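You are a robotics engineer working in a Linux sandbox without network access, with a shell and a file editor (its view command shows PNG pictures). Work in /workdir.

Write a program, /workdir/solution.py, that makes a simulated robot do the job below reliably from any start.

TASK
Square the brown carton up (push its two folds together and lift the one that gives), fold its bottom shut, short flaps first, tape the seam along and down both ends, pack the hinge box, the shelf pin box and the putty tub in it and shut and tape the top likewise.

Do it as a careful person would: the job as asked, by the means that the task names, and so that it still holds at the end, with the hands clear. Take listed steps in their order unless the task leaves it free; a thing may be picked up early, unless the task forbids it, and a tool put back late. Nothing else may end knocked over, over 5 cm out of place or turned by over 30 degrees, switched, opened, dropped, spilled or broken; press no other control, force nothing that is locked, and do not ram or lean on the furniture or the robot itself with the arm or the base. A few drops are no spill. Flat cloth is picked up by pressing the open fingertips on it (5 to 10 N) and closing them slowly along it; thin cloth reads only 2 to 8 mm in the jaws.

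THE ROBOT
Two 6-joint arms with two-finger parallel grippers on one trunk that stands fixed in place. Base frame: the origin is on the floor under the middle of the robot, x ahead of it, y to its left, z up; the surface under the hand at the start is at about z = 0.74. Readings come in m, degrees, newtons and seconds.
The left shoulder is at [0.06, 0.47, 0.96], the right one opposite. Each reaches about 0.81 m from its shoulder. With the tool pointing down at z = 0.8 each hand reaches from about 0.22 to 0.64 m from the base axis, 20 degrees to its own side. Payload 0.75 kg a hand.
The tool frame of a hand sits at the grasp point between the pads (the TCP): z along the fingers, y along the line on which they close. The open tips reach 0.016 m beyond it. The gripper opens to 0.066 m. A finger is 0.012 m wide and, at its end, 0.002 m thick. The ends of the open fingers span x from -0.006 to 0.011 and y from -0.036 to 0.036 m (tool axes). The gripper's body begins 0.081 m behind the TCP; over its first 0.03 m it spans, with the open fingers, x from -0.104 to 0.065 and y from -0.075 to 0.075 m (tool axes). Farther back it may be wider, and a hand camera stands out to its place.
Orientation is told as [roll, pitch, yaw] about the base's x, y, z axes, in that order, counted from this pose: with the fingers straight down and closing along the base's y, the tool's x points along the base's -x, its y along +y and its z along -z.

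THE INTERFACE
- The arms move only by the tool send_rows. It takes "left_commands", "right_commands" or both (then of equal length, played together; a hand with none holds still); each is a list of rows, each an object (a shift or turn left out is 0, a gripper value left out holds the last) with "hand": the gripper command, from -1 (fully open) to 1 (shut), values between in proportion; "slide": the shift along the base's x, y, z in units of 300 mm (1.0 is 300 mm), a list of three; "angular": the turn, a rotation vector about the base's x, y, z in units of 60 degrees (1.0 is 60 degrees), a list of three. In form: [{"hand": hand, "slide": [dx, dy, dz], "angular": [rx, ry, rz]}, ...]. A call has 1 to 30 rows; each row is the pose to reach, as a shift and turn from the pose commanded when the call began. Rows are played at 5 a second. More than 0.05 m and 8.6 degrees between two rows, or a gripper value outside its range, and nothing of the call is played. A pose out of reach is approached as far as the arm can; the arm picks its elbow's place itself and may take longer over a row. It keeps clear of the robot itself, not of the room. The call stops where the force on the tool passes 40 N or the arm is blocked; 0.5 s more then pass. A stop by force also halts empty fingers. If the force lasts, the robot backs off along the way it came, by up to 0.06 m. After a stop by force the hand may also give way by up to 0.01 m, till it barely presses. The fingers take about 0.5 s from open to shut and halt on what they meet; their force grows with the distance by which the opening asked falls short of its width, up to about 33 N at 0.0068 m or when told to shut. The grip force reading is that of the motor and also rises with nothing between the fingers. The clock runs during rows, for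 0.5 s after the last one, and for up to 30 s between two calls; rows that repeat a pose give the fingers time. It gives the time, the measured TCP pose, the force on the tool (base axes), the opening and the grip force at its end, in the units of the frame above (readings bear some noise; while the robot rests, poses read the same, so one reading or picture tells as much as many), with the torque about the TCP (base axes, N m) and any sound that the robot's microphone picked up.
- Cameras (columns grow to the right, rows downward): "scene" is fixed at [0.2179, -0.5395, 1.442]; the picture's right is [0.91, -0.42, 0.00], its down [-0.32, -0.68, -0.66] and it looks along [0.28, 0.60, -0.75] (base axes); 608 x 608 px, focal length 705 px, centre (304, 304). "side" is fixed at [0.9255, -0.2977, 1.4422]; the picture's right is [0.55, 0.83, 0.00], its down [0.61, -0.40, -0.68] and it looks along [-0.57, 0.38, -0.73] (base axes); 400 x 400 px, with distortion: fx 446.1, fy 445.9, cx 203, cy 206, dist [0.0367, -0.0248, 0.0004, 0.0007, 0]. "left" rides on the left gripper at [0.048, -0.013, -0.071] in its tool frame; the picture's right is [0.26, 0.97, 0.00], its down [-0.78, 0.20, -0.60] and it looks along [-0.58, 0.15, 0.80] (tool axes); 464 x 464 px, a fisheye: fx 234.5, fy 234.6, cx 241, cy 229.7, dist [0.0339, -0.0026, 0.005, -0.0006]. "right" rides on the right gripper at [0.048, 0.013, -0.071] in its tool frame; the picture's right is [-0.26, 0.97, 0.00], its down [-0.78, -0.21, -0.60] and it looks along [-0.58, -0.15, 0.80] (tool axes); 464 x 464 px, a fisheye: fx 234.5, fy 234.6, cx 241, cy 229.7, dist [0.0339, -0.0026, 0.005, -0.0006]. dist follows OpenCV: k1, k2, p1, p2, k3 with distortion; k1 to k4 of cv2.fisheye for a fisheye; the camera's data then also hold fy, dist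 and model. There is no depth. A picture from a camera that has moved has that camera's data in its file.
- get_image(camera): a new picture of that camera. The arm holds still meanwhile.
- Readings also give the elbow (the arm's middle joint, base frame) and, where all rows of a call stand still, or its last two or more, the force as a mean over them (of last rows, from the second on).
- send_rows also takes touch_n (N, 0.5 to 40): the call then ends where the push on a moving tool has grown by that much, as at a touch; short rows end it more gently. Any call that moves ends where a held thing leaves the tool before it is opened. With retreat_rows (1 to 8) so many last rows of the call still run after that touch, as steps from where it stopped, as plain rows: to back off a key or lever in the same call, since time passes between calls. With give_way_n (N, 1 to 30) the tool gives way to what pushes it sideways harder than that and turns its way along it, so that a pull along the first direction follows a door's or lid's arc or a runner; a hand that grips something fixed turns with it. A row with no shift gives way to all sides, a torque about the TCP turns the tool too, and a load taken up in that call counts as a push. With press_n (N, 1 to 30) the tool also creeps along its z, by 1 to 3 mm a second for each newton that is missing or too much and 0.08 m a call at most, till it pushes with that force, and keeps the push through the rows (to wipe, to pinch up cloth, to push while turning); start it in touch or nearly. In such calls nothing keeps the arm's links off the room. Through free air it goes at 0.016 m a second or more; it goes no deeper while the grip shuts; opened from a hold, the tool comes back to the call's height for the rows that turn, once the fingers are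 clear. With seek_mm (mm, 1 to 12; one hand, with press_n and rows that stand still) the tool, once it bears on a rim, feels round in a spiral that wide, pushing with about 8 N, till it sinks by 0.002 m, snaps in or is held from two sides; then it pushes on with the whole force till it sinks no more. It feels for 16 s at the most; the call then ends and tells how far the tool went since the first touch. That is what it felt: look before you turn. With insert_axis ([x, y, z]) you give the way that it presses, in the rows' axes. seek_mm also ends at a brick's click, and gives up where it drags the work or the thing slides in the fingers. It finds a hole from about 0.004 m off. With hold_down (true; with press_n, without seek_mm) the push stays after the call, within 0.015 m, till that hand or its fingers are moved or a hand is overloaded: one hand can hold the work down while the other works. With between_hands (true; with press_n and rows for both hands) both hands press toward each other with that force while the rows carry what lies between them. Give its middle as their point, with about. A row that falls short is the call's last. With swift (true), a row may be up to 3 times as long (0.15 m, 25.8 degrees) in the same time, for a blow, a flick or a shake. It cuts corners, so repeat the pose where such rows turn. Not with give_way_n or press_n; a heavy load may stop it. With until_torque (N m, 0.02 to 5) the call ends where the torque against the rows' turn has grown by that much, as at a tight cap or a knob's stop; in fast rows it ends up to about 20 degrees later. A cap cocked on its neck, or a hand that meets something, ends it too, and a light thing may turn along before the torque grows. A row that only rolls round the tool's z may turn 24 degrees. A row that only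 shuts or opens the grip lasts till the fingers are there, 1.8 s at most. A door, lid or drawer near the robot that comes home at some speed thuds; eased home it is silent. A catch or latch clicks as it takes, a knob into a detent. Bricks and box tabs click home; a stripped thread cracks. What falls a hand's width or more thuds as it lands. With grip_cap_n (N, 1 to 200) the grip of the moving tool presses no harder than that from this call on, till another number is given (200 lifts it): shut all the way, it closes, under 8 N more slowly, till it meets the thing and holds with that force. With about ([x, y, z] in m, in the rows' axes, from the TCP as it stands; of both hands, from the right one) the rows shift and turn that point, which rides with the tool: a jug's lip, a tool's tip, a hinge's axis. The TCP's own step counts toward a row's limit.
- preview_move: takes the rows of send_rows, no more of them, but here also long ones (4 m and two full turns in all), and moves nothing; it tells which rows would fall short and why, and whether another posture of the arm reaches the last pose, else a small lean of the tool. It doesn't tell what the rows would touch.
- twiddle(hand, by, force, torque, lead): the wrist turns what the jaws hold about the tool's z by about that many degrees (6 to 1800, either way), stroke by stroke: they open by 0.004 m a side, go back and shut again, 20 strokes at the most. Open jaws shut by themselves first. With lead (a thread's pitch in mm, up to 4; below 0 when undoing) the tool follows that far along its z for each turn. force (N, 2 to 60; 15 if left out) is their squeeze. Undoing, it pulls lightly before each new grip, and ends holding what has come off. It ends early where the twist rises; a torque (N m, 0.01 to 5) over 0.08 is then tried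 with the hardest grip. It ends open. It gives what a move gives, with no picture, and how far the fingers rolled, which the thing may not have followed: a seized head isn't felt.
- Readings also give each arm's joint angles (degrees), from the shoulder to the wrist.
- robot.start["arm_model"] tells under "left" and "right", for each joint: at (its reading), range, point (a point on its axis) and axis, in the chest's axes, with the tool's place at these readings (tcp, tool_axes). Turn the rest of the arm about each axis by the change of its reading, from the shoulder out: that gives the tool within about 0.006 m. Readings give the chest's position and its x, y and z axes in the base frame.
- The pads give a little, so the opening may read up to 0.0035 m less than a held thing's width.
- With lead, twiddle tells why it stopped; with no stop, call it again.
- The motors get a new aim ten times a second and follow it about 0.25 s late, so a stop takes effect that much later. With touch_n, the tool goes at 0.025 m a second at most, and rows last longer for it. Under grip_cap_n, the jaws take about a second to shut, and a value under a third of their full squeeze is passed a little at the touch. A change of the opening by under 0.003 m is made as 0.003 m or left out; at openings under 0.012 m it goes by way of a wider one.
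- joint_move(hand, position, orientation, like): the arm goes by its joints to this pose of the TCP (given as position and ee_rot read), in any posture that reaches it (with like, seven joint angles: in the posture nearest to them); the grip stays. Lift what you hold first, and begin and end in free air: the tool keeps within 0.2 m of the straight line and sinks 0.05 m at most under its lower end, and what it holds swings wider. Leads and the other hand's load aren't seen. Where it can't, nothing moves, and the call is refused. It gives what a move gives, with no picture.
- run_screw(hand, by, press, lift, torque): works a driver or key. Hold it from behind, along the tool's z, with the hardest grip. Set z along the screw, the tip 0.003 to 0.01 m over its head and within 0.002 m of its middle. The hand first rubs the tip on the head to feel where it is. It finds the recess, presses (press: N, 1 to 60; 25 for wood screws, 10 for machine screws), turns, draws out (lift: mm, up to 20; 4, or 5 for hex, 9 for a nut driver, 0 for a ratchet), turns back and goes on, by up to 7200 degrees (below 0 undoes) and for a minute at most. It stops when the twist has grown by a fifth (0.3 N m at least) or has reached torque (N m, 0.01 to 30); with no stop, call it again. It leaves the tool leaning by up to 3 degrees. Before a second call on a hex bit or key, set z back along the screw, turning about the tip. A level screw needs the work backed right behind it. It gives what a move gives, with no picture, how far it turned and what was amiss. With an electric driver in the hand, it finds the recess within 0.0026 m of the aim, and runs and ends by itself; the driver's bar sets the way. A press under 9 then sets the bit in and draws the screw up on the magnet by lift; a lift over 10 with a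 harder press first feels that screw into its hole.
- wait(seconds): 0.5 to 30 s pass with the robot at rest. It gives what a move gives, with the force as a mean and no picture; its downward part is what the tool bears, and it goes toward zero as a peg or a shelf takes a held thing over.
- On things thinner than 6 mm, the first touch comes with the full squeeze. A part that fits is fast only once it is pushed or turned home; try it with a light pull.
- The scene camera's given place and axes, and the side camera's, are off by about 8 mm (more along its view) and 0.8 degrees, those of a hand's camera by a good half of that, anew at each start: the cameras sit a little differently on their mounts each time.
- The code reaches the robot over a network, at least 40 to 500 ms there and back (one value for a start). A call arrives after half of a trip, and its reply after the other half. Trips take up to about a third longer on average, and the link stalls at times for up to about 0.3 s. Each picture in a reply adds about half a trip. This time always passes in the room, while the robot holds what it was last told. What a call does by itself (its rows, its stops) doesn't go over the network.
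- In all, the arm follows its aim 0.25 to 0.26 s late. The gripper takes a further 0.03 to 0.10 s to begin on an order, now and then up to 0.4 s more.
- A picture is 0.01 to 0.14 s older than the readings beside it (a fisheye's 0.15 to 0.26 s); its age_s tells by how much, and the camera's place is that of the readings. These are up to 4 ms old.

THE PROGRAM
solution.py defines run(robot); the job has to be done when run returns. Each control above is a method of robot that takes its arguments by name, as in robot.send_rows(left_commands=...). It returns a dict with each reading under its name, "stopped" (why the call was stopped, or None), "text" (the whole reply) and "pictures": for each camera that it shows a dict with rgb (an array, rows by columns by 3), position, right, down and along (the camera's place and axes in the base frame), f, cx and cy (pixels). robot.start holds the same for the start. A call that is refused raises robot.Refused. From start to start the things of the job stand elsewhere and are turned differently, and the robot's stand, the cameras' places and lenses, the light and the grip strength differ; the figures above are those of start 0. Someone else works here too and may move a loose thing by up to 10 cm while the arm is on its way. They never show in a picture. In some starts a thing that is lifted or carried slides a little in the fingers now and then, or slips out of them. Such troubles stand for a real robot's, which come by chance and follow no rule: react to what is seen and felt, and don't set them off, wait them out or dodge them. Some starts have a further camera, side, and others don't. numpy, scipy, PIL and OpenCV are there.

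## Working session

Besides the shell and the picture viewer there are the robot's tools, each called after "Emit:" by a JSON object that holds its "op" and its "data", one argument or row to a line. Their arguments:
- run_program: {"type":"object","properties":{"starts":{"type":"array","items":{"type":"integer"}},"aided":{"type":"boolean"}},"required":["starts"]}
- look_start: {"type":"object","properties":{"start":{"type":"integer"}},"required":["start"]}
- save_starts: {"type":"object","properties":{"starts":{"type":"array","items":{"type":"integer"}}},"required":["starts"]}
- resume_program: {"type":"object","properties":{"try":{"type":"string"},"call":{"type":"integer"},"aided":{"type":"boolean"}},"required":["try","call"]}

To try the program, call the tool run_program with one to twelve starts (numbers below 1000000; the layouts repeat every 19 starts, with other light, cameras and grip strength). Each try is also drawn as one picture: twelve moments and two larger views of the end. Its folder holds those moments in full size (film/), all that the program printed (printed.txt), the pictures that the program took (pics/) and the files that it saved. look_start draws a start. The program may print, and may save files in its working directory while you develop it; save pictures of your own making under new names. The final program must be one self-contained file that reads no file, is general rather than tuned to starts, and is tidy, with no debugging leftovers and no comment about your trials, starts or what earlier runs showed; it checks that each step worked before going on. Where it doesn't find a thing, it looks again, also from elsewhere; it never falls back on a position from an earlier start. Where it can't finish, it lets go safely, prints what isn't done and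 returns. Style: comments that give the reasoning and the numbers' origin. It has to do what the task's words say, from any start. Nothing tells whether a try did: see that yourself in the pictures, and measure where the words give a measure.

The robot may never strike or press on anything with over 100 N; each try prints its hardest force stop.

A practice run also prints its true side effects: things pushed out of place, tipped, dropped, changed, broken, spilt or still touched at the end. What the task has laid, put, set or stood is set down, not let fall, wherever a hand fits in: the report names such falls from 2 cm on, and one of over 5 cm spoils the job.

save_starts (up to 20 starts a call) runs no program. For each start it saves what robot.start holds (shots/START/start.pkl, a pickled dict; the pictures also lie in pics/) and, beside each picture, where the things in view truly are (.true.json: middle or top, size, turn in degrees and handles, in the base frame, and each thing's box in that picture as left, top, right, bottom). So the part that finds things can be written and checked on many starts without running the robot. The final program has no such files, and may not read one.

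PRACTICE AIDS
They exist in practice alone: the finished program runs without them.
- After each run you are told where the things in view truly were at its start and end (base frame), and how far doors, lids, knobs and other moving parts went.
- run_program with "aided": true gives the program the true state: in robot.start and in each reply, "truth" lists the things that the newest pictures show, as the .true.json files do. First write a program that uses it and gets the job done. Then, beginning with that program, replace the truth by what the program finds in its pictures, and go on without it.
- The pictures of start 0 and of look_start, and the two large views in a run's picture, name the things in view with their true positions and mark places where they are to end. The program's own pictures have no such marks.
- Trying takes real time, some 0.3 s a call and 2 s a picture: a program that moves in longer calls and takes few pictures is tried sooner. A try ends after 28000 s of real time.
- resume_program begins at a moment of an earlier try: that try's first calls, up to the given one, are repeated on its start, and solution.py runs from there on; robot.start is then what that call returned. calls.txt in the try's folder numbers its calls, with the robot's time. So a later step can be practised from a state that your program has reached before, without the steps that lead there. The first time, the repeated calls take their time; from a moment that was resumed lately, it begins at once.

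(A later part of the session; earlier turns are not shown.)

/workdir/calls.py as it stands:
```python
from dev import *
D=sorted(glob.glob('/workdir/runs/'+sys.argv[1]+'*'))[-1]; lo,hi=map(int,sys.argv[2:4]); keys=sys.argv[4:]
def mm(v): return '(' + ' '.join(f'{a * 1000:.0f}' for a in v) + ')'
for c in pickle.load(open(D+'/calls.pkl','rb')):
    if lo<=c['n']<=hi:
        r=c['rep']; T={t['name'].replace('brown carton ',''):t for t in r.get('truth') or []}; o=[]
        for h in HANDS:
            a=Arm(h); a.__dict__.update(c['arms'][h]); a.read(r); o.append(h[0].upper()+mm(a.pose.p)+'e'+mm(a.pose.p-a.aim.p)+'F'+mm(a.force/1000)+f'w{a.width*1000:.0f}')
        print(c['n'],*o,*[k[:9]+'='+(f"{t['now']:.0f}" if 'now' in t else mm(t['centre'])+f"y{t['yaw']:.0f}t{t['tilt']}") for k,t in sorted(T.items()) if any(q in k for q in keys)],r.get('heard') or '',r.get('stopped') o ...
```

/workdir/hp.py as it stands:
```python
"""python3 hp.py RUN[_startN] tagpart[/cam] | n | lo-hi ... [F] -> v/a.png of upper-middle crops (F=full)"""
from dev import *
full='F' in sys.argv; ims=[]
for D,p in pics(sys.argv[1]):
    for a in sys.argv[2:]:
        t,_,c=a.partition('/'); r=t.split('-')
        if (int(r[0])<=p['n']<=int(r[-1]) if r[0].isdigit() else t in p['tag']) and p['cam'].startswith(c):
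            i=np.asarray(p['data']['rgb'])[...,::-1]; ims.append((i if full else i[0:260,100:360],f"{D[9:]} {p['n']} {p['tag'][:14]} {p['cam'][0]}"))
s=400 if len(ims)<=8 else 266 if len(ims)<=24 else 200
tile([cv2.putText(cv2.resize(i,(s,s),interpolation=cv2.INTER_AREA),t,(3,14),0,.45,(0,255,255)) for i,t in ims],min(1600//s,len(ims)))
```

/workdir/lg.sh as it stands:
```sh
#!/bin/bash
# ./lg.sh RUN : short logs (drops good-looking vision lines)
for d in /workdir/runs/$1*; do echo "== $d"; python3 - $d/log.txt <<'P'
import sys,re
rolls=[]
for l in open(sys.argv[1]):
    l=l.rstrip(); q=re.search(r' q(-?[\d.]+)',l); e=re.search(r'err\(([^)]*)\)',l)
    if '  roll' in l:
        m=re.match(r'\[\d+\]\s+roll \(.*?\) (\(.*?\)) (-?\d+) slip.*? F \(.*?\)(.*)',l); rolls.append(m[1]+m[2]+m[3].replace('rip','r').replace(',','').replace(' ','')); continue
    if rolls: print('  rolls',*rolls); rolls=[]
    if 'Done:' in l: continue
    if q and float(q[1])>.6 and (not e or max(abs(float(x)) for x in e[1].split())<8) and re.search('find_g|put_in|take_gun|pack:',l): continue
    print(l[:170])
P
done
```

Emit:
{"op": "run_program", "data": {
  "starts": [4,5,7,8],
  "aided": true
}}

```text
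start 4: the program ran to its end; ended at 210 s after 113 calls; force stops 4, the hardest at 70 N; side effects: none; picture: runs/054_start4/film.png
truly, at the start (base frame, m): hinge box middle [0.352, 0.356, 0.77], turned 107.0 degrees; brown carton inside top [0.425, -0.045, 0.818], turned 90.0 degrees; shelf pin box middle [0.436, 0.388, 0.767], turned 116.0 degrees; putty tub middle [0.515, 0.419, 0.772], turned 111.0 degrees; returns board middle [0.431, 0.386, 0.746], turned 111.0 degrees; brown carton left top flap middle [0.295, -0.08, 0.748], turned to 0.0 degrees (shut 90.0, open 0.0); brown carton front top flap middle [0.291, -0.045, 0.742], turned to 0.0 degrees (shut 90.0, open 0.0); brown carton left wall middle [0.38, -0.08, 0.748], turned to 2.0 degrees (shut 90.0, open 0.0); brown carton right wall middle [0.38, 0.14, 0.744], turned to 2.0 degrees (shut 90.0, open 0.0); brown carton back top flap middle [0.291, 0.105, 0.751], turned to 0.0 degrees (shut 90.0, open 0.0); brown carton right bottom flap middle [0.465, 0.14, 0.744], turned to -0.0 degrees (shut 90.0, open 0.0); brown carton back wall middle [0.38, 0.105, 0.751], turned to 178.0 degrees (shut 90.0, open 0.0); brown carton right top flap middle [0.295, 0.14, 0.744], turned to -0.0 degrees (shut 90.0, open 0.0); brown carton left bottom flap middle [0.465, -0.08, 0.748], turned to 0.0 degrees (shut 90.0, open 0.0); brown carton back bottom flap middle [0.469, 0.105, 0.751], turned to 0.0 degrees (shut 90.0, open 0.0); brown carton front bottom flap middle [0.469, -0.045, 0.742], turned to 0.0 degrees (shut 90.0, open 0.0)
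truly, at the end (base frame, m): hinge box middle [0.373, 0.378, 0.77], turned 101.0 degrees; brown carton inside top [0.416, 0.046, 0.818], turned 92.0 degrees; shelf pin box middle [0.434, 0.407, 0.767], turned 108.0 degrees; putty tub middle [0.517, 0.427, 0.772], turned 103.0 degrees; brown carton right bottom flap middle [0.45, 0.232, 0.744], turned to 0.0 degrees (shut 90.0, open 0.0); brown carton back wall middle [0.367, 0.194, 0.751], turned to 178.0 degrees (shut 90.0, open 0.0); returns board middle [0.43, 0.407, 0.746], turned 103.0 degrees; brown carton back bottom flap middle [0.455, 0.197, 0.751], turned to 0.0 degrees (shut 90.0, open 0.0); brown carton back top flap middle [0.278, 0.191, 0.751], turned to 0.0 degrees (shut 90.0, open 0.0); red tape gun middle [0.387, -0.304, 0.769], turned 16.0 degrees; brown carton left wall middle [0.373, 0.009, 0.748], turned to 2.0 degrees (shut 90.0, open 0.0); brown carton left bottom flap middle [0.458, 0.012, 0.748], turned to 0.0 degrees (shut 90.0, open 0.0); brown carton left top flap middle [0.288, 0.006, 0.748], turned to 0.0 degrees (shut 90.0, open 0.0); brown carton front bottom flap middle [0.46, 0.047, 0.742], turned to 0.0 degrees (shut 90.0, open 0.0); brown carton front top flap middle [0.283, 0.041, 0.742], turned to 0.0 degrees (shut 90.0, open 0.0)
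truly, parts that move: brown carton left top flap turns from 90 (shut) to 0 (open) degrees: 0 at the start, 0 to 0 on the way, 0 at the end; brown carton front top flap turns from 90 (shut) to 0 (open) degrees: 0 at the start, 0 to 0 on the way, 0 at the end; brown carton left wall turns from 90 (shut) to 0 (open) degrees: 2 at the start, 2 to 2 on the way, 2 at the end; brown carton right wall turns from 90 (shut) to 0 (open) degrees: 2 at the start, 2 to 2 on the way, 2 at the end; brown carton back top flap turns from 90 (shut) to 0 (open) degrees: 0 at the start, 0 to 0 on the way, 0 at the end; brown carton right bottom flap turns from 90 (shut) to 0 (open) degrees: -0 at the start, -0 to -0 on the way, 0 at the end; brown carton back wall turns from 90 (shut) to 0 (open) degrees: 178 at the start, 178 to 178 on the way, 178 at the end; brown carton right top flap turns from 90 (shut) to 0 (open) degrees: -0 at the start, -0 to -0 on the way, 0 at the end
[113] PRINT Gave up, as the carton does not stay square. Not done: square the carton up; fold the bottom shut; tape the bottom; pack the hinge box; pack the shelf pin box; pack the putty tub; fold the top shut; tape the top

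start 5: the program ran to its end; ended at 1012 s after 444 calls; force stops 0; side effects: none; picture: runs/054_start5/film.png
truly, at the start (base frame, m): hinge box middle [0.45, 0.321, 0.77], turned -87.0 degrees; brown carton inside top [0.395, -0.131, 0.818], turned 87.0 degrees; shelf pin box middle [0.361, 0.31, 0.767], turned -79.0 degrees; putty tub middle [0.276, 0.3, 0.772], turned -83.0 degrees; returns board middle [0.365, 0.311, 0.746], turned -83.0 degrees; brown carton left top flap middle [0.263, -0.158, 0.748], turned to 0.0 degrees (shut 90.0, open 0.0); brown carton front top flap middle [0.262, -0.123, 0.742], turned to 0.0 degrees (shut 90.0, open 0.0); brown carton right wall middle [0.361, 0.057, 0.744], turned to 2.0 degrees (shut 90.0, open 0.0); brown carton left wall middle [0.348, -0.163, 0.748], turned to 2.0 degrees (shut 90.0, open 0.0); brown carton right top flap middle [0.276, 0.062, 0.744], turned to -0.0 degrees (shut 90.0, open 0.0); brown carton back top flap middle [0.27, 0.027, 0.751], turned to 0.0 degrees (shut 90.0, open 0.0); brown carton back wall middle [0.359, 0.022, 0.751], turned to 178.0 degrees (shut 90.0, open 0.0); brown carton back bottom flap middle [0.448, 0.016, 0.751], turned to 0.0 degrees (shut 90.0, open 0.0); brown carton left bottom flap middle [0.433, -0.168, 0.748], turned to 0.0 degrees (shut 90.0, open 0.0); brown carton front bottom flap middle [0.439, -0.133, 0.742], turned to 0.0 degrees (shut 90.0, open 0.0); red tape gun middle [0.438, -0.333, 0.769], turned 5.0 degrees
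truly, at the end (base frame, m): brown carton middle [0.42, 0.063, 0.866], turned 138.0 degrees; hinge box middle [0.45, 0.321, 0.77], turned -87.0 degrees; brown carton inside top [0.369, 0.007, 0.911], turned 138.0 degrees; shelf pin box middle [0.361, 0.31, 0.767], turned -79.0 degrees; putty tub middle [0.276, 0.3, 0.772], turned -83.0 degrees; brown carton front bottom flap middle [0.4, 0.041, 0.94], turned to 52.9 degrees (shut 90.0, open 0.0); brown carton right bottom flap middle [0.311, 0.058, 0.914], turned to 88.7 degrees (shut 90.0, open 0.0); brown carton left bottom flap middle [0.422, -0.04, 0.914], turned to 88.8 degrees (shut 90.0, open 0.0); brown carton back bottom flap middle [0.332, -0.023, 0.941], turned to 51.8 degrees (shut 90.0, open 0.0); brown carton right wall middle [0.284, 0.085, 0.866], turned to 87.5 degrees (shut 90.0, open 0.0); brown carton left wall middle [0.449, -0.067, 0.866], turned to 87.5 degrees (shut 90.0, open 0.0); brown carton back wall middle [0.312, -0.045, 0.866], turned to 92.5 degrees (shut 90.0, open 0.0); red tape gun middle [0.424, -0.337, 0.769], turned 3.0 degrees; brown carton front top flap middle [0.42, 0.063, 0.778], turned to 1.2 degrees (shut 90.0, open 0.0); brown carton right top flap middle [0.284, 0.085, 0.782], turned to -0.0 degrees (shut 90.0, open 0.0); brown carton left top flap middle [0.449, -0.067, 0.782], turned to 0.0 degrees (shut 90.0, open 0.0)
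truly, parts that move: brown carton left top flap turns from 90 (shut) to 0 (open) degrees: 0 at the start, 0 to 0 on the way, 0 at the end; brown carton front top flap turns from 90 (shut) to 0 (open) degrees: 0 at the start, -0.4 to 13.4 on the way, 1.2 at the end; brown carton right wall turns from 90 (shut) to 0 (open) degrees: 2 at the start, 2 to 135 on the way, 87.5 at the end; brown carton left wall turns from 90 (shut) to 0 (open) degrees: 2 at the start, 2 to 135 on the way, 87.5 at the end; brown carton right top flap turns from 90 (shut) to 0 (open) degrees: -0 at the start, -0 to -0 on the way, -0 at the end; brown carton back top flap turns from 90 (shut) to 0 (open) degrees: 0 at the start, 0 to 4.4 on the way, 2 at the end; brown carton back wall turns from 90 (shut) to 0 (open) degrees: 178 at the start, 45 to 178 on the way, 92.5 at the end; brown carton back bottom flap turns from 90 (shut) to 0 (open) degrees: 0 at the start, -1.2 to 90.3 on the way, 51.8 at the end
[444] PRINT Gave up, as the tape does not cover the whole seam. Not done: tape the bottom; pack the hinge box; pack the shelf pin box; pack the putty tub; fold the top shut; tape the top

start 7: the program ran to its end; ended at 432 s after 227 calls; force stops 4, the hardest at 44 N; side effects: none; picture: runs/054_start7/film.png
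truly, at the start (base frame, m): hinge box middle [0.563, 0.33, 0.77], turned -91.0 degrees; brown carton inside top [0.425, -0.145, 0.818], turned 90.0 degrees; shelf pin box middle [0.473, 0.327, 0.767], turned -83.0 degrees; putty tub middle [0.388, 0.324, 0.772], turned -88.0 degrees; brown carton back top flap middle [0.291, 0.005, 0.751], turned to 0.0 degrees (shut 90.0, open 0.0); brown carton front top flap middle [0.291, -0.145, 0.742], turned to 0.0 degrees (shut 90.0, open 0.0); brown carton left top flap middle [0.295, -0.18, 0.748], turned to 0.0 degrees (shut 90.0, open 0.0); brown carton back wall middle [0.38, 0.005, 0.751], turned to 178.0 degrees (shut 90.0, open 0.0); brown carton left wall middle [0.38, -0.18, 0.748], turned to 2.0 degrees (shut 90.0, open 0.0); brown carton back bottom flap middle [0.469, 0.005, 0.751], turned to 0.0 degrees (shut 90.0, open 0.0); brown carton front bottom flap middle [0.469, -0.145, 0.742], turned to 0.0 degrees (shut 90.0, open 0.0); brown carton left bottom flap middle [0.465, -0.18, 0.748], turned to 0.0 degrees (shut 90.0, open 0.0); returns board middle [0.478, 0.327, 0.746], turned -88.0 degrees
truly, at the end (base frame, m): brown carton middle [0.689, -0.483, 0.866], turned 111.0 degrees; hinge box middle [0.563, 0.33, 0.77], turned -91.0 degrees; brown carton inside top [0.617, -0.511, 0.911], turned 111.0 degrees; shelf pin box middle [0.473, 0.327, 0.767], turned -83.0 degrees; putty tub middle [0.388, 0.324, 0.772], turned -88.0 degrees; brown carton right bottom flap middle [0.591, -0.442, 0.915], turned to 87.0 degrees (shut 90.0, open 0.0); brown carton right wall middle [0.577, -0.406, 0.866], turned to 89.8 degrees (shut 90.0, open 0.0); brown carton back bottom flap middle [0.573, -0.528,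 0.942], turned to 49.9 degrees (shut 90.0, open 0.0); red tape gun middle [0.436, -0.392, 0.769], turned 23.0 degrees; brown carton back wall middle [0.546, -0.538, 0.866], turned to 90.1 degrees (shut 90.0, open 0.0); brown carton front bottom flap middle [0.661, -0.494, 0.941], turned to 51.2 degrees (shut 90.0, open 0.0); brown carton right top flap middle [0.577, -0.406, 0.782], turned to 0.3 degrees (shut 90.0, open 0.0); returns board middle [0.478, 0.327, 0.746], turned -88.0 degrees; brown carton left bottom flap middle [0.644, -0.579, 0.915], turned to 87.1 degrees (shut 90.0, open 0.0); brown carton back top flap middle [0.546, -0.538, 0.778], turned to 0.5 degrees (shut 90.0, open 0.0)
truly, parts that move: brown carton back top flap turns from 90 (shut) to 0 (open) degrees: 0 at the start, 0 to 2.3 on the way, 0.5 at the end; brown carton front top flap turns from 90 (shut) to 0 (open) degrees: 0 at the start, -0.6 to 4.5 on the way, 0.3 at the end; brown carton left top flap turns from 90 (shut) to 0 (open) degrees: 0 at the start, 0 to 0 on the way, 0 at the end; brown carton back wall turns from 90 (shut) to 0 (open) degrees: 178 at the start, 45 to 178 on the way, 90.1 at the end; brown carton left wall turns from 90 (shut) to 0 (open) degrees: 2 at the start, 2 to 135 on the way, 89.8 at the end; brown carton back bottom flap turns from 90 (shut) to 0 (open) degrees: 0 at the start, -1.3 to 90.3 on the way, 49.9 at the end; brown carton front bottom flap turns from 90 (shut) to 0 (open) degrees: 0 at the start, -1.3 to 90.3 on the way, 51.2 at the end; brown carton left bottom flap turns from 90 (shut) to 0 (open) degrees: 0 at the start, 0 to 101 on the way, 87.1 at the end
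[227] PRINT Gave up, as the carton is not to be made out. Not done: tape the bottom; pack the hinge box; pack the shelf pin box; pack the putty tub; fold the top shut; tape the top

start 8: the program ran to its end; ended at 601 s after 310 calls; force stops 2, the hardest at 57 N; side effects: none; picture: runs/054_start8/film.png
truly, at the start (base frame, m): brown carton middle [0.38, -0.045, 0.742], turned 90.0 degrees; hinge box middle [0.428, 0.363, 0.77], turned -96.0 degrees; brown carton inside top [0.425, -0.045, 0.818], turned 90.0 degrees; shelf pin box middle [0.338, 0.366, 0.767], turned -88.0 degrees; putty tub middle [0.253, 0.37, 0.772], turned -92.0 degrees; returns board middle [0.343, 0.366, 0.746], turned -92.0 degrees; brown carton left top flap middle [0.295, -0.08, 0.748], turned to 0.0 degrees (shut 90.0, open 0.0); brown carton front top flap middle [0.291, -0.045, 0.742], turned to 0.0 degrees (shut 90.0, open 0.0); brown carton left wall middle [0.38, -0.08, 0.748], turned to 2.0 degrees (shut 90.0, open 0.0); brown carton back top flap middle [0.291, 0.105, 0.751], turned to 0.0 degrees (shut 90.0, open 0.0); brown carton back wall middle [0.38, 0.105, 0.751], turned to 178.0 degrees (shut 90.0, open 0.0); brown carton right top flap middle [0.295, 0.14, 0.744], turned to -0.0 degrees (shut 90.0, open 0.0); brown carton left bottom flap middle [0.465, -0.08, 0.748], turned to 0.0 degrees (shut 90.0, open 0.0); brown carton right bottom flap middle [0.465, 0.14, 0.744], turned to -0.0 degrees (shut 90.0, open 0.0); brown carton front bottom flap middle [0.469, -0.045, 0.742], turned to 0.0 degrees (shut 90.0, open 0.0); brown carton right wall middle [0.38, 0.14, 0.744], turned to 2.0 degrees (shut 90.0, open 0.0)
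truly, at the end (base frame, m): brown carton middle [0.458, 0.035, 0.866], turned 90.0 degrees; hinge box middle [0.428, 0.363, 0.77], turned -96.0 degrees; brown carton inside top [0.382, 0.035, 0.911], turned 90.0 degrees; shelf pin box middle [0.338, 0.366, 0.767], turned -88.0 degrees; putty tub middle [0.253, 0.37, 0.772], turned -92.0 degrees; brown carton right bottom flap middle [0.381, 0.108, 0.913], turned to 89.9 degrees (shut 90.0, open 0.0); brown carton right wall middle [0.381, 0.146, 0.866], turned to 89.9 degrees (shut 90.0, open 0.0); brown carton front bottom flap middle [0.42, 0.035, 0.917], turned to 90.2 degrees (shut 90.0, open 0.0); brown carton back bottom flap middle [0.343, 0.034, 0.917], turned to 90.2 degrees (shut 90.0, open 0.0); brown carton back wall middle [0.305, 0.034, 0.866], turned to 90.1 degrees (shut 90.0, open 0.0); brown carton right top flap middle [0.381, 0.146, 0.782], turned to 0.0 degrees (shut 90.0, open 0.0); brown carton left bottom flap middle [0.382, -0.039, 0.913], turned to 89.9 degrees (shut 90.0, open 0.0); returns board middle [0.343, 0.366, 0.746], turned -92.0 degrees; brown carton front top flap middle [0.458, 0.035, 0.778], turned to 0.1 degrees (shut 90.0, open 0.0); brown carton back top flap middle [0.306, 0.034, 0.778], turned to 2.0 degrees (shut 90.0, open 0.0); brown carton left wall middle [0.382, -0.077, 0.866], turned to 89.9 degrees (shut 90.0, open 0.0)
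truly, parts that move: brown carton left top flap turns from 90 (shut) to 0 (open) degrees: 0 at the start, 0 to 0.8 on the way, 0.8 at the end; brown carton front top flap turns from 90 (shut) to 0 (open) degrees: 0 at the start, 0 to 4.8 on the way, 0.1 at the end; brown carton left wall turns from 90 (shut) to 0 (open) degrees: 2 at the start, 2 to 134.7 on the way, 89.9 at the end; brown carton back top flap turns from 90 (shut) to 0 (open) degrees: 0 at the start, -3.4 to 2.7 on the way, 2 at the end; brown carton back wall turns from 90 (shut) to 0 (open) degrees: 178 at the start, 45.3 to 178 on the way, 90.1 at the end; brown carton right top flap turns from 90 (shut) to 0 (open) degrees: -0 at the start, -0 to -0 on the way, 0 at the end; brown carton left bottom flap turns from 90 (shut) to 0 (open) degrees: 0 at the start, 0 to 100.9 on the way, 89.9 at the end; brown carton right bottom flap turns from 90 (shut) to 0 (open) degrees: -0 at the start, -0 to 98.3 on the way, 89.9 at the end
[308] PRINT Gave up, as the tape gun is not to be seen. Not done: tape the bottom; pack the hinge box; pack the shelf pin box; pack the putty tub; fold the top shut; tape the top
```

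```bash
cd /workdir; ./lg.sh 054 | grep -v "PRINT Backing off: stopped" | cut -c1-330
```

```text
== /workdir/runs/054_start4
[22] flat (379 -43) 0 lying s0 l0 w2 err(-1 2 0) (-1 -0 0 3 0 -1) (1 0 -0 -2 -0 0)
[31] find_good:3 shelf pin box (436 388 770) q0.89 err(-0 0 -12)
[38] square_up:2 (378 -43) 0 lying s0 l0 w0 err(-2 2 0) q0.85 W=2
[48] MOVED hinge box (352 356 770) (350 361 770) t 0 reach_folds:12<push_open:5
[55] MOVED returns board (431 386 746) (431 401 746) t 0 push_open:7<square_up:5
[55] MOVED hinge box (350 361 770) (348 379 770) t 0 push_open:7<square_up:5
[55] MOVED shelf pin box (436 388 767) (435 401 767) t 0 push_open:7<square_up:5
[55] MOVED putty tub (515 419 772) (517 425 772) t 0 push_open:7<square_up:5
[57] MOVED returns board (431 401 746) (429 407 746) t 0 push_open:12<square_up:5
[57] MOVED hinge box (348 379 770) (346 389 770) t 0 push_open:12<square_up:5
[57] MOVED shelf pin box (435 401 767) (434 407 767) t 0 push_open:12<square_up:5
[67] square_up:6 (370 47) 2 lying s0 l0 w1 err(-2 2 0) q0.88 W=2
[72] MOVED hinge box (346 389 770) (352 386 770) t 0 reach_folds:7<push_open:5
[72] STOP reach_folds:7<push_open:5 stopped in row 6 (left hand): the force on the tool passed its limit at 55 N (the readings are from
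[78] square_up:6 (370 47) 2 lying s0 l0 w1 err(-2 2 -0) q0.89 W=2
[83] MOVED hinge box (352 386 770) (359 383 769) t 0 reach_folds:7<push_open:5
[83] STOP reach_folds:7<push_open:5 stopped in row 6 (left hand): the force on the tool passed its limit at 70 N (the readings are from
[89] square_up:6 (369 46) 2 lying s0 l0 w1 err(-2 1 -0) q0.89 W=2
[94] MOVED hinge box (359 383 769) (366 380 770) t 0 reach_folds:7<push_open:5
[94] STOP reach_folds:7<push_open:5 stopped in row 6 (left hand): the force on the tool passed its limit at 65 N (the readings are from
[100] square_up:6 (370 47) 2 lying s0 l0 w1 err(-2 3 0) q0.89 W=2
[105] MOVED hinge box (366 380 770) (374 377 770) t 0 reach_folds:7<push_open:5
[105] STOP reach_folds:7<push_open:5 stopped in row 6 (left hand): the force on the tool passed its limit at 54 N (the readings are from
[111] square_up:6 (370 46) 2 lying s0 l0 w1 err(-1 2 0) q0.89 W=2
[113] PRINT Gave up, as the carton does not stay square. Not done: square the carton up; fold the bottom shut; tape the bottom; pack the hinge box; pack the shelf pin box
== /workdir/runs/054_start5
[22] flat (348 -125) -4 lying s0 l0 w2 err(-2 3 -1) (1 0 -0 -2 -0 0) (-2 -0 -0 4 2 -2)
[31] find_good:3 shelf pin box (358 307 770) q0.90 err(-3 -3 -12)
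[38] square_up:2 (349 -125) -4 lying s0 l0 w-0 err(-1 3 -1) q0.89 W=2
[66] square_up:6 (372 59) -0 lying s0 l0 w93 err(-3 6 -0) q0.74
[75] shift:13 (371 2) -0 lying s0 l0 w92 err(-3 5 -0) q0.74
[85] tip_over:16 (377 1) 1  s5 l0 w90 err(-2 2 -1) q0.62 W=86
[93] fold_shut:13 (378 -2) 1  s45 l0 w90 err(-2 2 -1) q0.71 LB=56 RB=57 W=87
[107] fold_shut:13 (374 -0) 5  s45 l25 w90 err(-2 1 -1) q0.67 BB=26 FB=26 LB=88 RB=88 W=88
[117] fold_shut:13 (372 -0) 6  s85 l50 w90 err(-2 2 -1) q0.75 BB=50 FB=52 LB=89 RB=89 W=88
[126] shift:13 (387 -7) 39  s85 l50 w90 err(-3 1 -1) q0.74 BB=49 FB=50 LB=87 RB=87
[140] sight_gun:4<tape:2 moved (1 -1 -13) q0.46 err(-2 -7 2)
  rolls (-4 -153 -63)-5 (21 -126 -74)6 (27 -126 -52)7 (26 -126 -32)7 (25 -125 -13)7 (50 -113 19)-2 (57 -128 -11)12 (84 -53 20)45BB=52FT=12 (43 38 12)68BB=52BT=4FT=6 (54 43 12)70BB=52BT=4FT=6 (51 43 12)71BB=52BT=4FT=6 (51 42 12)70BB=52BT=4FT=6 (51 39 13)63BB=52BT=4FT=6 (51 39 15)65BB=52BT=4FT=6 (-8 -207 50)1BB=52BT=4FT=4
[170] sight_gun:4<lay_gun_down:10 moved (38 10 -48) q0.51 err(11 4 -14)
[179] seal:13 (369 16) 47  s85 l50 w90 err(-2 1 -1) q0.74 BB=52 FB=52 LB=87 RB=87
[192] shift:13 (431 27) 36  s80 l50 w90 err(-1 1 -1) q0.75 BB=52 FB=52 LB=87 RB=87
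[205] shift:13 (464 0) -1  s45 l50 w90 err(-2 2 -1) q0.64 BB=52 FB=52 LB=87 RB=87
[216] shift:13 (377 2) 1  s85 l50 w90 err(-2 3 -0) q0.73 BB=52 FB=52 LB=87 RB=87
[225] shift:13 (380 -15) 39  s85 l50 w90 err(-3 1 -1) q0.75 BB=52 FB=52 LB=87 RB=87
[240] sight_gun:4<tape:2 moved (2 3 -17) q0.39 err(-2 -2 -2)
  rolls (-6 -146 -59)-6 (19 -126 -69)5 (20 -125 -50)5 (22 -127 -31)6 (21 -127 -11)6 (42 -107 20)-3 (60 -128 -6)12 (83 -53 21)44BB=52FT=11 (44 39 12)68BB=52BT=4FT=7 (57 43 12)70BB=52BT=3FT=6 (56 41 14)72BB=52BT=3FT=6 (56 41 12)71BB=52BT=3FT=7 (54 40 14)63BB=52BT=3FT=7 (55 40 14)65BB=52BT=3FT=7 (-14 -201 51)0BB=46BT=3FT=5
[272] sight_gun:4<lay_gun_down:10 moved (37 9 -41) q0.32 err(13 9 -19)
[281] seal:13 (360 7) 48  s85 l50 w90 err(-3 2 -1) q0.72 BB=46 FB=52 LB=88 RB=87
[291] shift:13 (438 41) 37  s80 l50 w90 err(-1 0 -0) q0.74 BB=46 FB=51 LB=87 RB=87
[304] shift:13 (429 2) 0  s85 l50 w90 err(-3 2 -1) q0.75 BB=46 FB=51 LB=87 RB=87
[315] shift:13 (378 1) -0  s85 l50 w90 err(-3 3 -0) q0.74 BB=46 FB=51 LB=87 RB=87
[324] shift:13 (385 -13) 40  s85 l50 w90 err(-3 2 -1) q0.74 BB=46 FB=51 LB=87 RB=87
[340] sight_gun:4<tape:2 moved (2 2 -15) q0.41 err(-2 -5 -1)
  rolls (-10 -149 -60)-5 (9 -127 -70)5 (8 -125 -50)5r (12 -127 -31)6r (11 -126 -11)5r (16 -104 18)-4 (18 -78 13)0 (35 54 14)39BB=53snap (36 92 12)67BB=53 (43 119 8)66BB=53 (43 120 7)66BB=53 (43 119 10)65BB=53 (48 119 9)54BB=53 (42 135 -45)45BB=53FT=2 (18 -167 65)-1BB=53FT=2
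[375] sight_gun:4<lay_gun_down:10 moved (20 12 -49) q0.33 err(9 8 -15)
[384] seal:13 (387 -17) 40  s85 l50 w90 err(-3 1 -1) q0.76 BB=52 FB=52 LB=88 RB=88
[399] sight_gun:4<tape:2 moved (7 8 -33) q0.46 err(0 2 -8)
  rolls (-22 -143 -57)-8 (33 -127 -71)6 (33 -127 -52)6 (32 -127 -30)6 (30 -128 -10)6 (43 -112 21)-2 (55 -131 -8)12 (81 -52 22)44BB=52FT=13W=87 (48 39 13)68BB=52BT=3FT=8W=88 (60 43 14)69BB=52BT=3FT=7W=88 (60 42 13)70BB=52BT=3FT=7W=87 (59 42 12)70BB=52BT=3FT=7W=87 (59 41 13)61BB=52BT=2FT=8W=87 (59 42 13)64BB=52BT=2FT=8W=87 (-7 -20
[433] sight_gun:4<lay_gun_down:10 moved (38 7 -55) q0.38 err(13 5 -20)
[442] seal:13 (363 10) 47  s85 l50 w90 err(-3 1 -1) q0.73 BB=52 FB=53 LB=89 RB=89 W=88
[444] PRINT Gave up, as the tape does not cover the whole seam. Not done: tape the bottom; pack the hinge box; pack the shelf pin box; pack the putty tub; fold the top sh
== /workdir/runs/054_start7
[22] flat (375 -145) -0 lying s0 l0 w2 err(-5 -0 -0) (-0 -1 1 2 -1 -0) (1 0 -0 -3 1 4)
[31] find_good:3 shelf pin box (477 320 770) q0.85 err(4 -7 -12)
[38] square_up:2 (375 -146) -0 lying s0 l0 w1 err(-5 -1 -0) q0.84 W=2
[63] square_up:6 (378 15) -0 lying s0 l0 w90 err(-5 -2 -1) q0.72
[72] shift:13 (379 -36) -0 lying s0 l0 w92 err(-4 2 -1) q0.71
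[84] tip_over:16 (376 -39) 2  s5 l0 w90 err(-3 -1 -0) q0.50 W=86
[92] fold_shut:13 (376 -37) 2  s35 l0 w90 err(-4 -1 -0) q0.63 LB=55 RB=56 W=87
[104] fold_shut:13 (375 -36) 6  s35 l25 w90 err(-3 -1 -0) q0.67 BB=25 FB=26 LB=84 RB=84
[116] fold_shut:13 (373 -34) 12  s85 l50 w90 err(-4 -1 -1) q0.73 BB=50 FB=50 LB=87 RB=87
[126] shift:13 (400 4) 40  s85 l50 w90 err(-3 -2 -0) q0.73 BB=49 FB=50 LB=87 RB=87
[138] shift:13 (441 -38) 1  s40 l15 w90 err(-4 -2 0) q0.62 BB=49 FB=50 LB=87 RB=87
[148] shift:13 (377 -36) -0  s85 l50 w90 err(-4 0 -0) q0.78 BB=49 FB=50 LB=87 RB=87
[157] shift:13 (389 -7) 39  s85 l50 w90 err(-4 -1 -1) q0.70 BB=49 FB=50 LB=87 RB=87
[172] sight_gun:4<tape:2 moved (3 7 -26) q0.51 err(0 4 -6)
  rolls (-19 -142 -58)-6 (8 -126 -69)5 (8 -127 -54)6r (7 -127 -34)6r (5 -127 -14)6r (28 -98 18)-5 (29 -68 14)-2 (39 56 15)39BB=53FT=2snap (39 94 13)67BB=53FT=2 (57 127 -41)52BB=53 (59 126 -49)52BB=53 (58 126 -74)47BB=53 (52 131 -67)38BB=53 (41 167 -58)37BB=53
[197] STOP lift_off:7<seal:10 stopped in row 4 (right hand): the force on the tool passed its limit at 40 N (the readings are from
[199] STOP lift_off:7<seal:10 stopped in row 4 (right hand): the force on the tool passed its limit at 40 N (the readings are from
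[201] STOP lift_off:7<seal:10 stopped in row 4 (right hand): the force on the tool passed its limit at 40 N (the readings are from
[204] STOP lay_gun_down:9<seal:11 stopped in row 4 (right hand): the force on the tool passed its limit at 44 N (the readings are from
[208] sight_gun:4<lay_gun_down:10 moved (27 -6 -64) q0.62 err(10 3 2)
[217] seal:13 (458 -442) 148  s85 l5 w90 err(-159 68 -53) q0.21 BB=50 FB=51 RB=87
[221] seal:13 (448 -450) 145  s85 l0 w90 err(-170 61 -56) q0.18 BB=50 FB=51 LB=87 RB=87
[225] seal:13 (563 -492) 109  s85 l40 w90 err(-54 19 88) q0.38 BB=50 FB=51 LB=87 RB=87
[227] PRINT Gave up, as the carton is not to be made out. Not done: tape the bottom; pack the hinge box; pack the shelf pin box; pack the putty tub; fold the top shut; ta
== /workdir/runs/054_start8
[22] flat (378 -45) -0 lying s0 l0 w2 err(-2 -0 -0) (1 -0 0 -3 -0 -5) (1 -0 0 -3 -0 1)
[25] find_gun:3 (493 -379) -11 q0.24 err(-33 -15 0)
[34] find_good:3 shelf pin box (337 363 770) q0.89 err(-1 -3 -12)
[37] find_good:3 putty tub (253 366 780) q0.72 err(-0 -4 -12)
[41] square_up:2 (378 -45) 0 lying s0 l0 w-2 err(-2 0 0) q0.67 W=2
[68] square_up:6 (375 89) -0 lying s0 l0 w92 err(-5 2 -0) q0.64
[77] shift:13 (377 38) 0 lying s0 l0 w92 err(-4 2 0) q0.62
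[86] tip_over:16 (380 34) 0  s0 l0 w90 err(-1 -1 0) q0.63 W=87
[95] fold_shut:13 (381 33) 0  s45 l0 w90 err(-2 -2 0) q0.68 LB=56 RB=56 W=87
[110] fold_shut:13 (377 35) 3  s40 l25 w90 err(-2 -1 -0) q0.61 BB=25 FB=26 LB=84 RB=83
[120] fold_shut:13 (375 39) 9  s85 l50 w90 err(-3 -1 -1) q0.66 BB=51 FB=51 LB=87 RB=87
[129] shift:13 (409 6) 40  s85 l50 w90 err(-1 -2 -1) q0.72 BB=51 FB=51 LB=87 RB=87
[139] shift:13 (450 34) -1  s85 l40 w90 err(-4 -0 -1) q0.61 BB=51 FB=51 LB=87 RB=87
[152] shift:13 (381 36) -0  s85 l50 w90 err(-2 0 -0) q0.64 BB=51 FB=51 LB=87 RB=87
[161] shift:13 (400 -4) 39  s85 l50 w90 err(-3 -0 -1) q0.71 BB=51 FB=51 LB=87 RB=87
[170] shift:13 (448 34) -1  s85 l40 w90 err(-3 0 -1) q0.58 BB=51 FB=51 LB=87 RB=87
[173] find_gun:3 (478 -382) -12 q0.21 err(-48 -19 0)
[188] sight_gun:4<tape:2 moved (-0 -3 -8) q0.58 err(-2 -1 10)
  rolls (-3 -151 -63)-4 (-9 -124 -62)3 (-4 -126 -46)4 (-3 -125 -26)4 (-11 -125 -6)3 (6 -102 23)-4r (9 -62 12)-5r (102 27 10)28BT=-3FT=5rrrrrsnap (100 -19 8)64BT=-3FT=4 (119 -51 6)68BT=-3FT=4 (116 -51 0)66BT=-3FT=4 (113 -46 -1)60BT=-3FT=4 (118 -36 -17)53BT=-3FT=4 (105 0 5)48BT=-3FT=4
[215] STOP lift_off:6<seal:10 stopped in row 22 (right hand): the force on the tool passed its limit at 40 N (the readings are fro
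[216] STOP lift_off:6<seal:10 stopped in row 21 (right hand): the arm was blocked; the commanded pose is now the measured one
[217] STOP lift_off:6<seal:10 stopped in row 13 (right hand): the arm was blocked; the commanded pose is now the measured one
[220] STOP lay_gun_down:9<seal:11 stopped in row 2 (right hand): the force on the tool passed its limit at 57 N (the readings are from
[224] sight_gun:4<lay_gun_down:10 moved (34 4 -71) q0.49 err(8 10 -26)
[225] REFUSED lay_gun_down:11<seal:11 row 19 steps farther than a row can; nothing moved
[225] PRINT Backing off: row 19 steps farther than a row can; nothing moved
[230] sight_gun:4<lay_gun_down:10 moved (18 -1 -69) q0.35 err(9 5 -7)
[231] REFUSED lay_gun_down:11<seal:11 row 12 steps farther than a row can; nothing moved
[231] PRINT Backing off: row 12 steps farther than a row can; nothing moved
[237] MOVED red tape gun (418 -167 767) (419 -162 767) t 176 overlook:1<find_carton:3
[240] seal:13 (423 56) -4  s90 l90 w90 err(-4 -2 0) q0.62
[242] MOVED red tape gun (419 -162 767) (422 -157 767) t 176 pause:1<inspect_tape:4
[244] BARE [0, 1, 2, 12, 13, 14, 15, 16]
[254] shift:13 (427 34) -1  s90 l90 w90 err(-4 -1 -1) q0.59
[260] MOVED red tape gun (422 -157 767) (418 -159 767) t 176 carry:6<drag:2
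[266] shift:13 (379 33) 1  s90 l90 w90 err(-2 -2 -0) q0.63
[269] MOVED red tape gun (418 -159 767) (416 -187 769) t 180 shove:8<shift:12
[275] shift:13 (351 -40) 39  s90 l90 w90 err(-4 1 0) q0.73
[284] shift:13 (418 34) -1  s90 l90 w90 err(-4 0 -1) q0.60
[297] shift:13 (379 35) -0  s90 l90 w90 err(-2 0 -0) q0.62
[300] find_gun:3 (396 -288) -33 q0.12 err(-164 -142 -8)
[303] find_gun:3 (407 -242) -8 q0.07 err(-153 -96 -8)
[306] find_gun:3 (266 -291) -90 q0.06 err(-294 -145 -8)
[308] PRINT Gave up, as the tape gun is not to be seen. Not done: tape the bottom; pack the hinge box; pack the shelf pin box; pack the putty tub; fold the top shut; tape
```

```bash
cd /workdir; sed -n '/\[14[0-9]\]/p;/\[15[0-3]\]/p' runs/054_start5/log.txt; python3 calls.py 054_start5 134 153 | awk '{print $1,$9,$10,$11,$12,$13,$14,$15}'; python3 hp.py 054_start5 129-170/r F
```

```text
[140] sight_gun:4<tape:2 moved (1 -1 -13) q0.46 err(-2 -7 2)
[145]   roll (-150 -58) (-4 -153 -63) -5 slip (1 -7 -3) F (-0 -0 -1) 
[146]   roll (-126 -58) (21 -126 -74) 6 slip (32 -36 -9) F (1 -5 -5) 
[147]   roll (-126 -40) (27 -126 -52) 7 slip (38 -40 -8) F (1 -4 -10) 
[148]   roll (-126 -20) (26 -126 -32) 7 slip (38 -42 -9) F (1 -5 -8) 
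[149]   roll (-126 0) (25 -125 -13) 7 slip (39 -41 -8) F (2 -3 -10) 
[150]   roll (-112 23) (50 -113 19) -2 slip (60 -18 -2) F (2 -0 -8) 
[151]   roll (-80 12) (57 -128 -11) 12 slip (77 -33 0) F (-6 -5 -4) 
134 R(388 -352 747)e(1 1 0)F(2 -0 2)w41
135 R(388 -351 747)e(1 1 -0)F(2 -0 6)w22
136 R(424 -348 760)e(-5 -3 -4)F(6 -1 -8)w22
137 R(398 -340 756)e(-2 -0 -2)F(2 -0 -1)w22
138 R(497 -155 947)e(-5 2 -2)F(-5 -3 -5)w22
139 R(498 -155 947)e(-4 2 -2)F(-4 -4 -3)w22
141 R(508 -146 948)e(-4 3 -2)F(-3 -3 -4)w22
142 R(508 -146 948)e(-4 3 -2)F(-4 -3 -4)w22
144 R(508 -146 948)e(-3 3 -2)F(-3 -1 -4)w22
145 R(479 -123 859)e(-1 1 -2)F(0 -0 -1)w22
146 R(439 -84 855)e(-25 22 -7)F(4 -4 -5)w24
147 R(436 -81 876)e(-27 25 -4)F(3 -2 -10)w24
148 R(434 -81 896)e(-28 27 -3)F(4 -3 -8)w24
149 R(434 -82 916)e(-28 27 -4)F(4 -1 -10)w24
150 R(443 -88 941)e(-9 10 -2)F(2 1 -8)w22
151 R(435 -95 909)e(2 -23 -23)F(-1 -8 -4)w22
152 R(418 -73 911)e(-15 -1 -21)F(-3 -4 -4)w22
153 R(418 -72 911)e(-15 -0 -20)F(-2 -3 -4)w22
```

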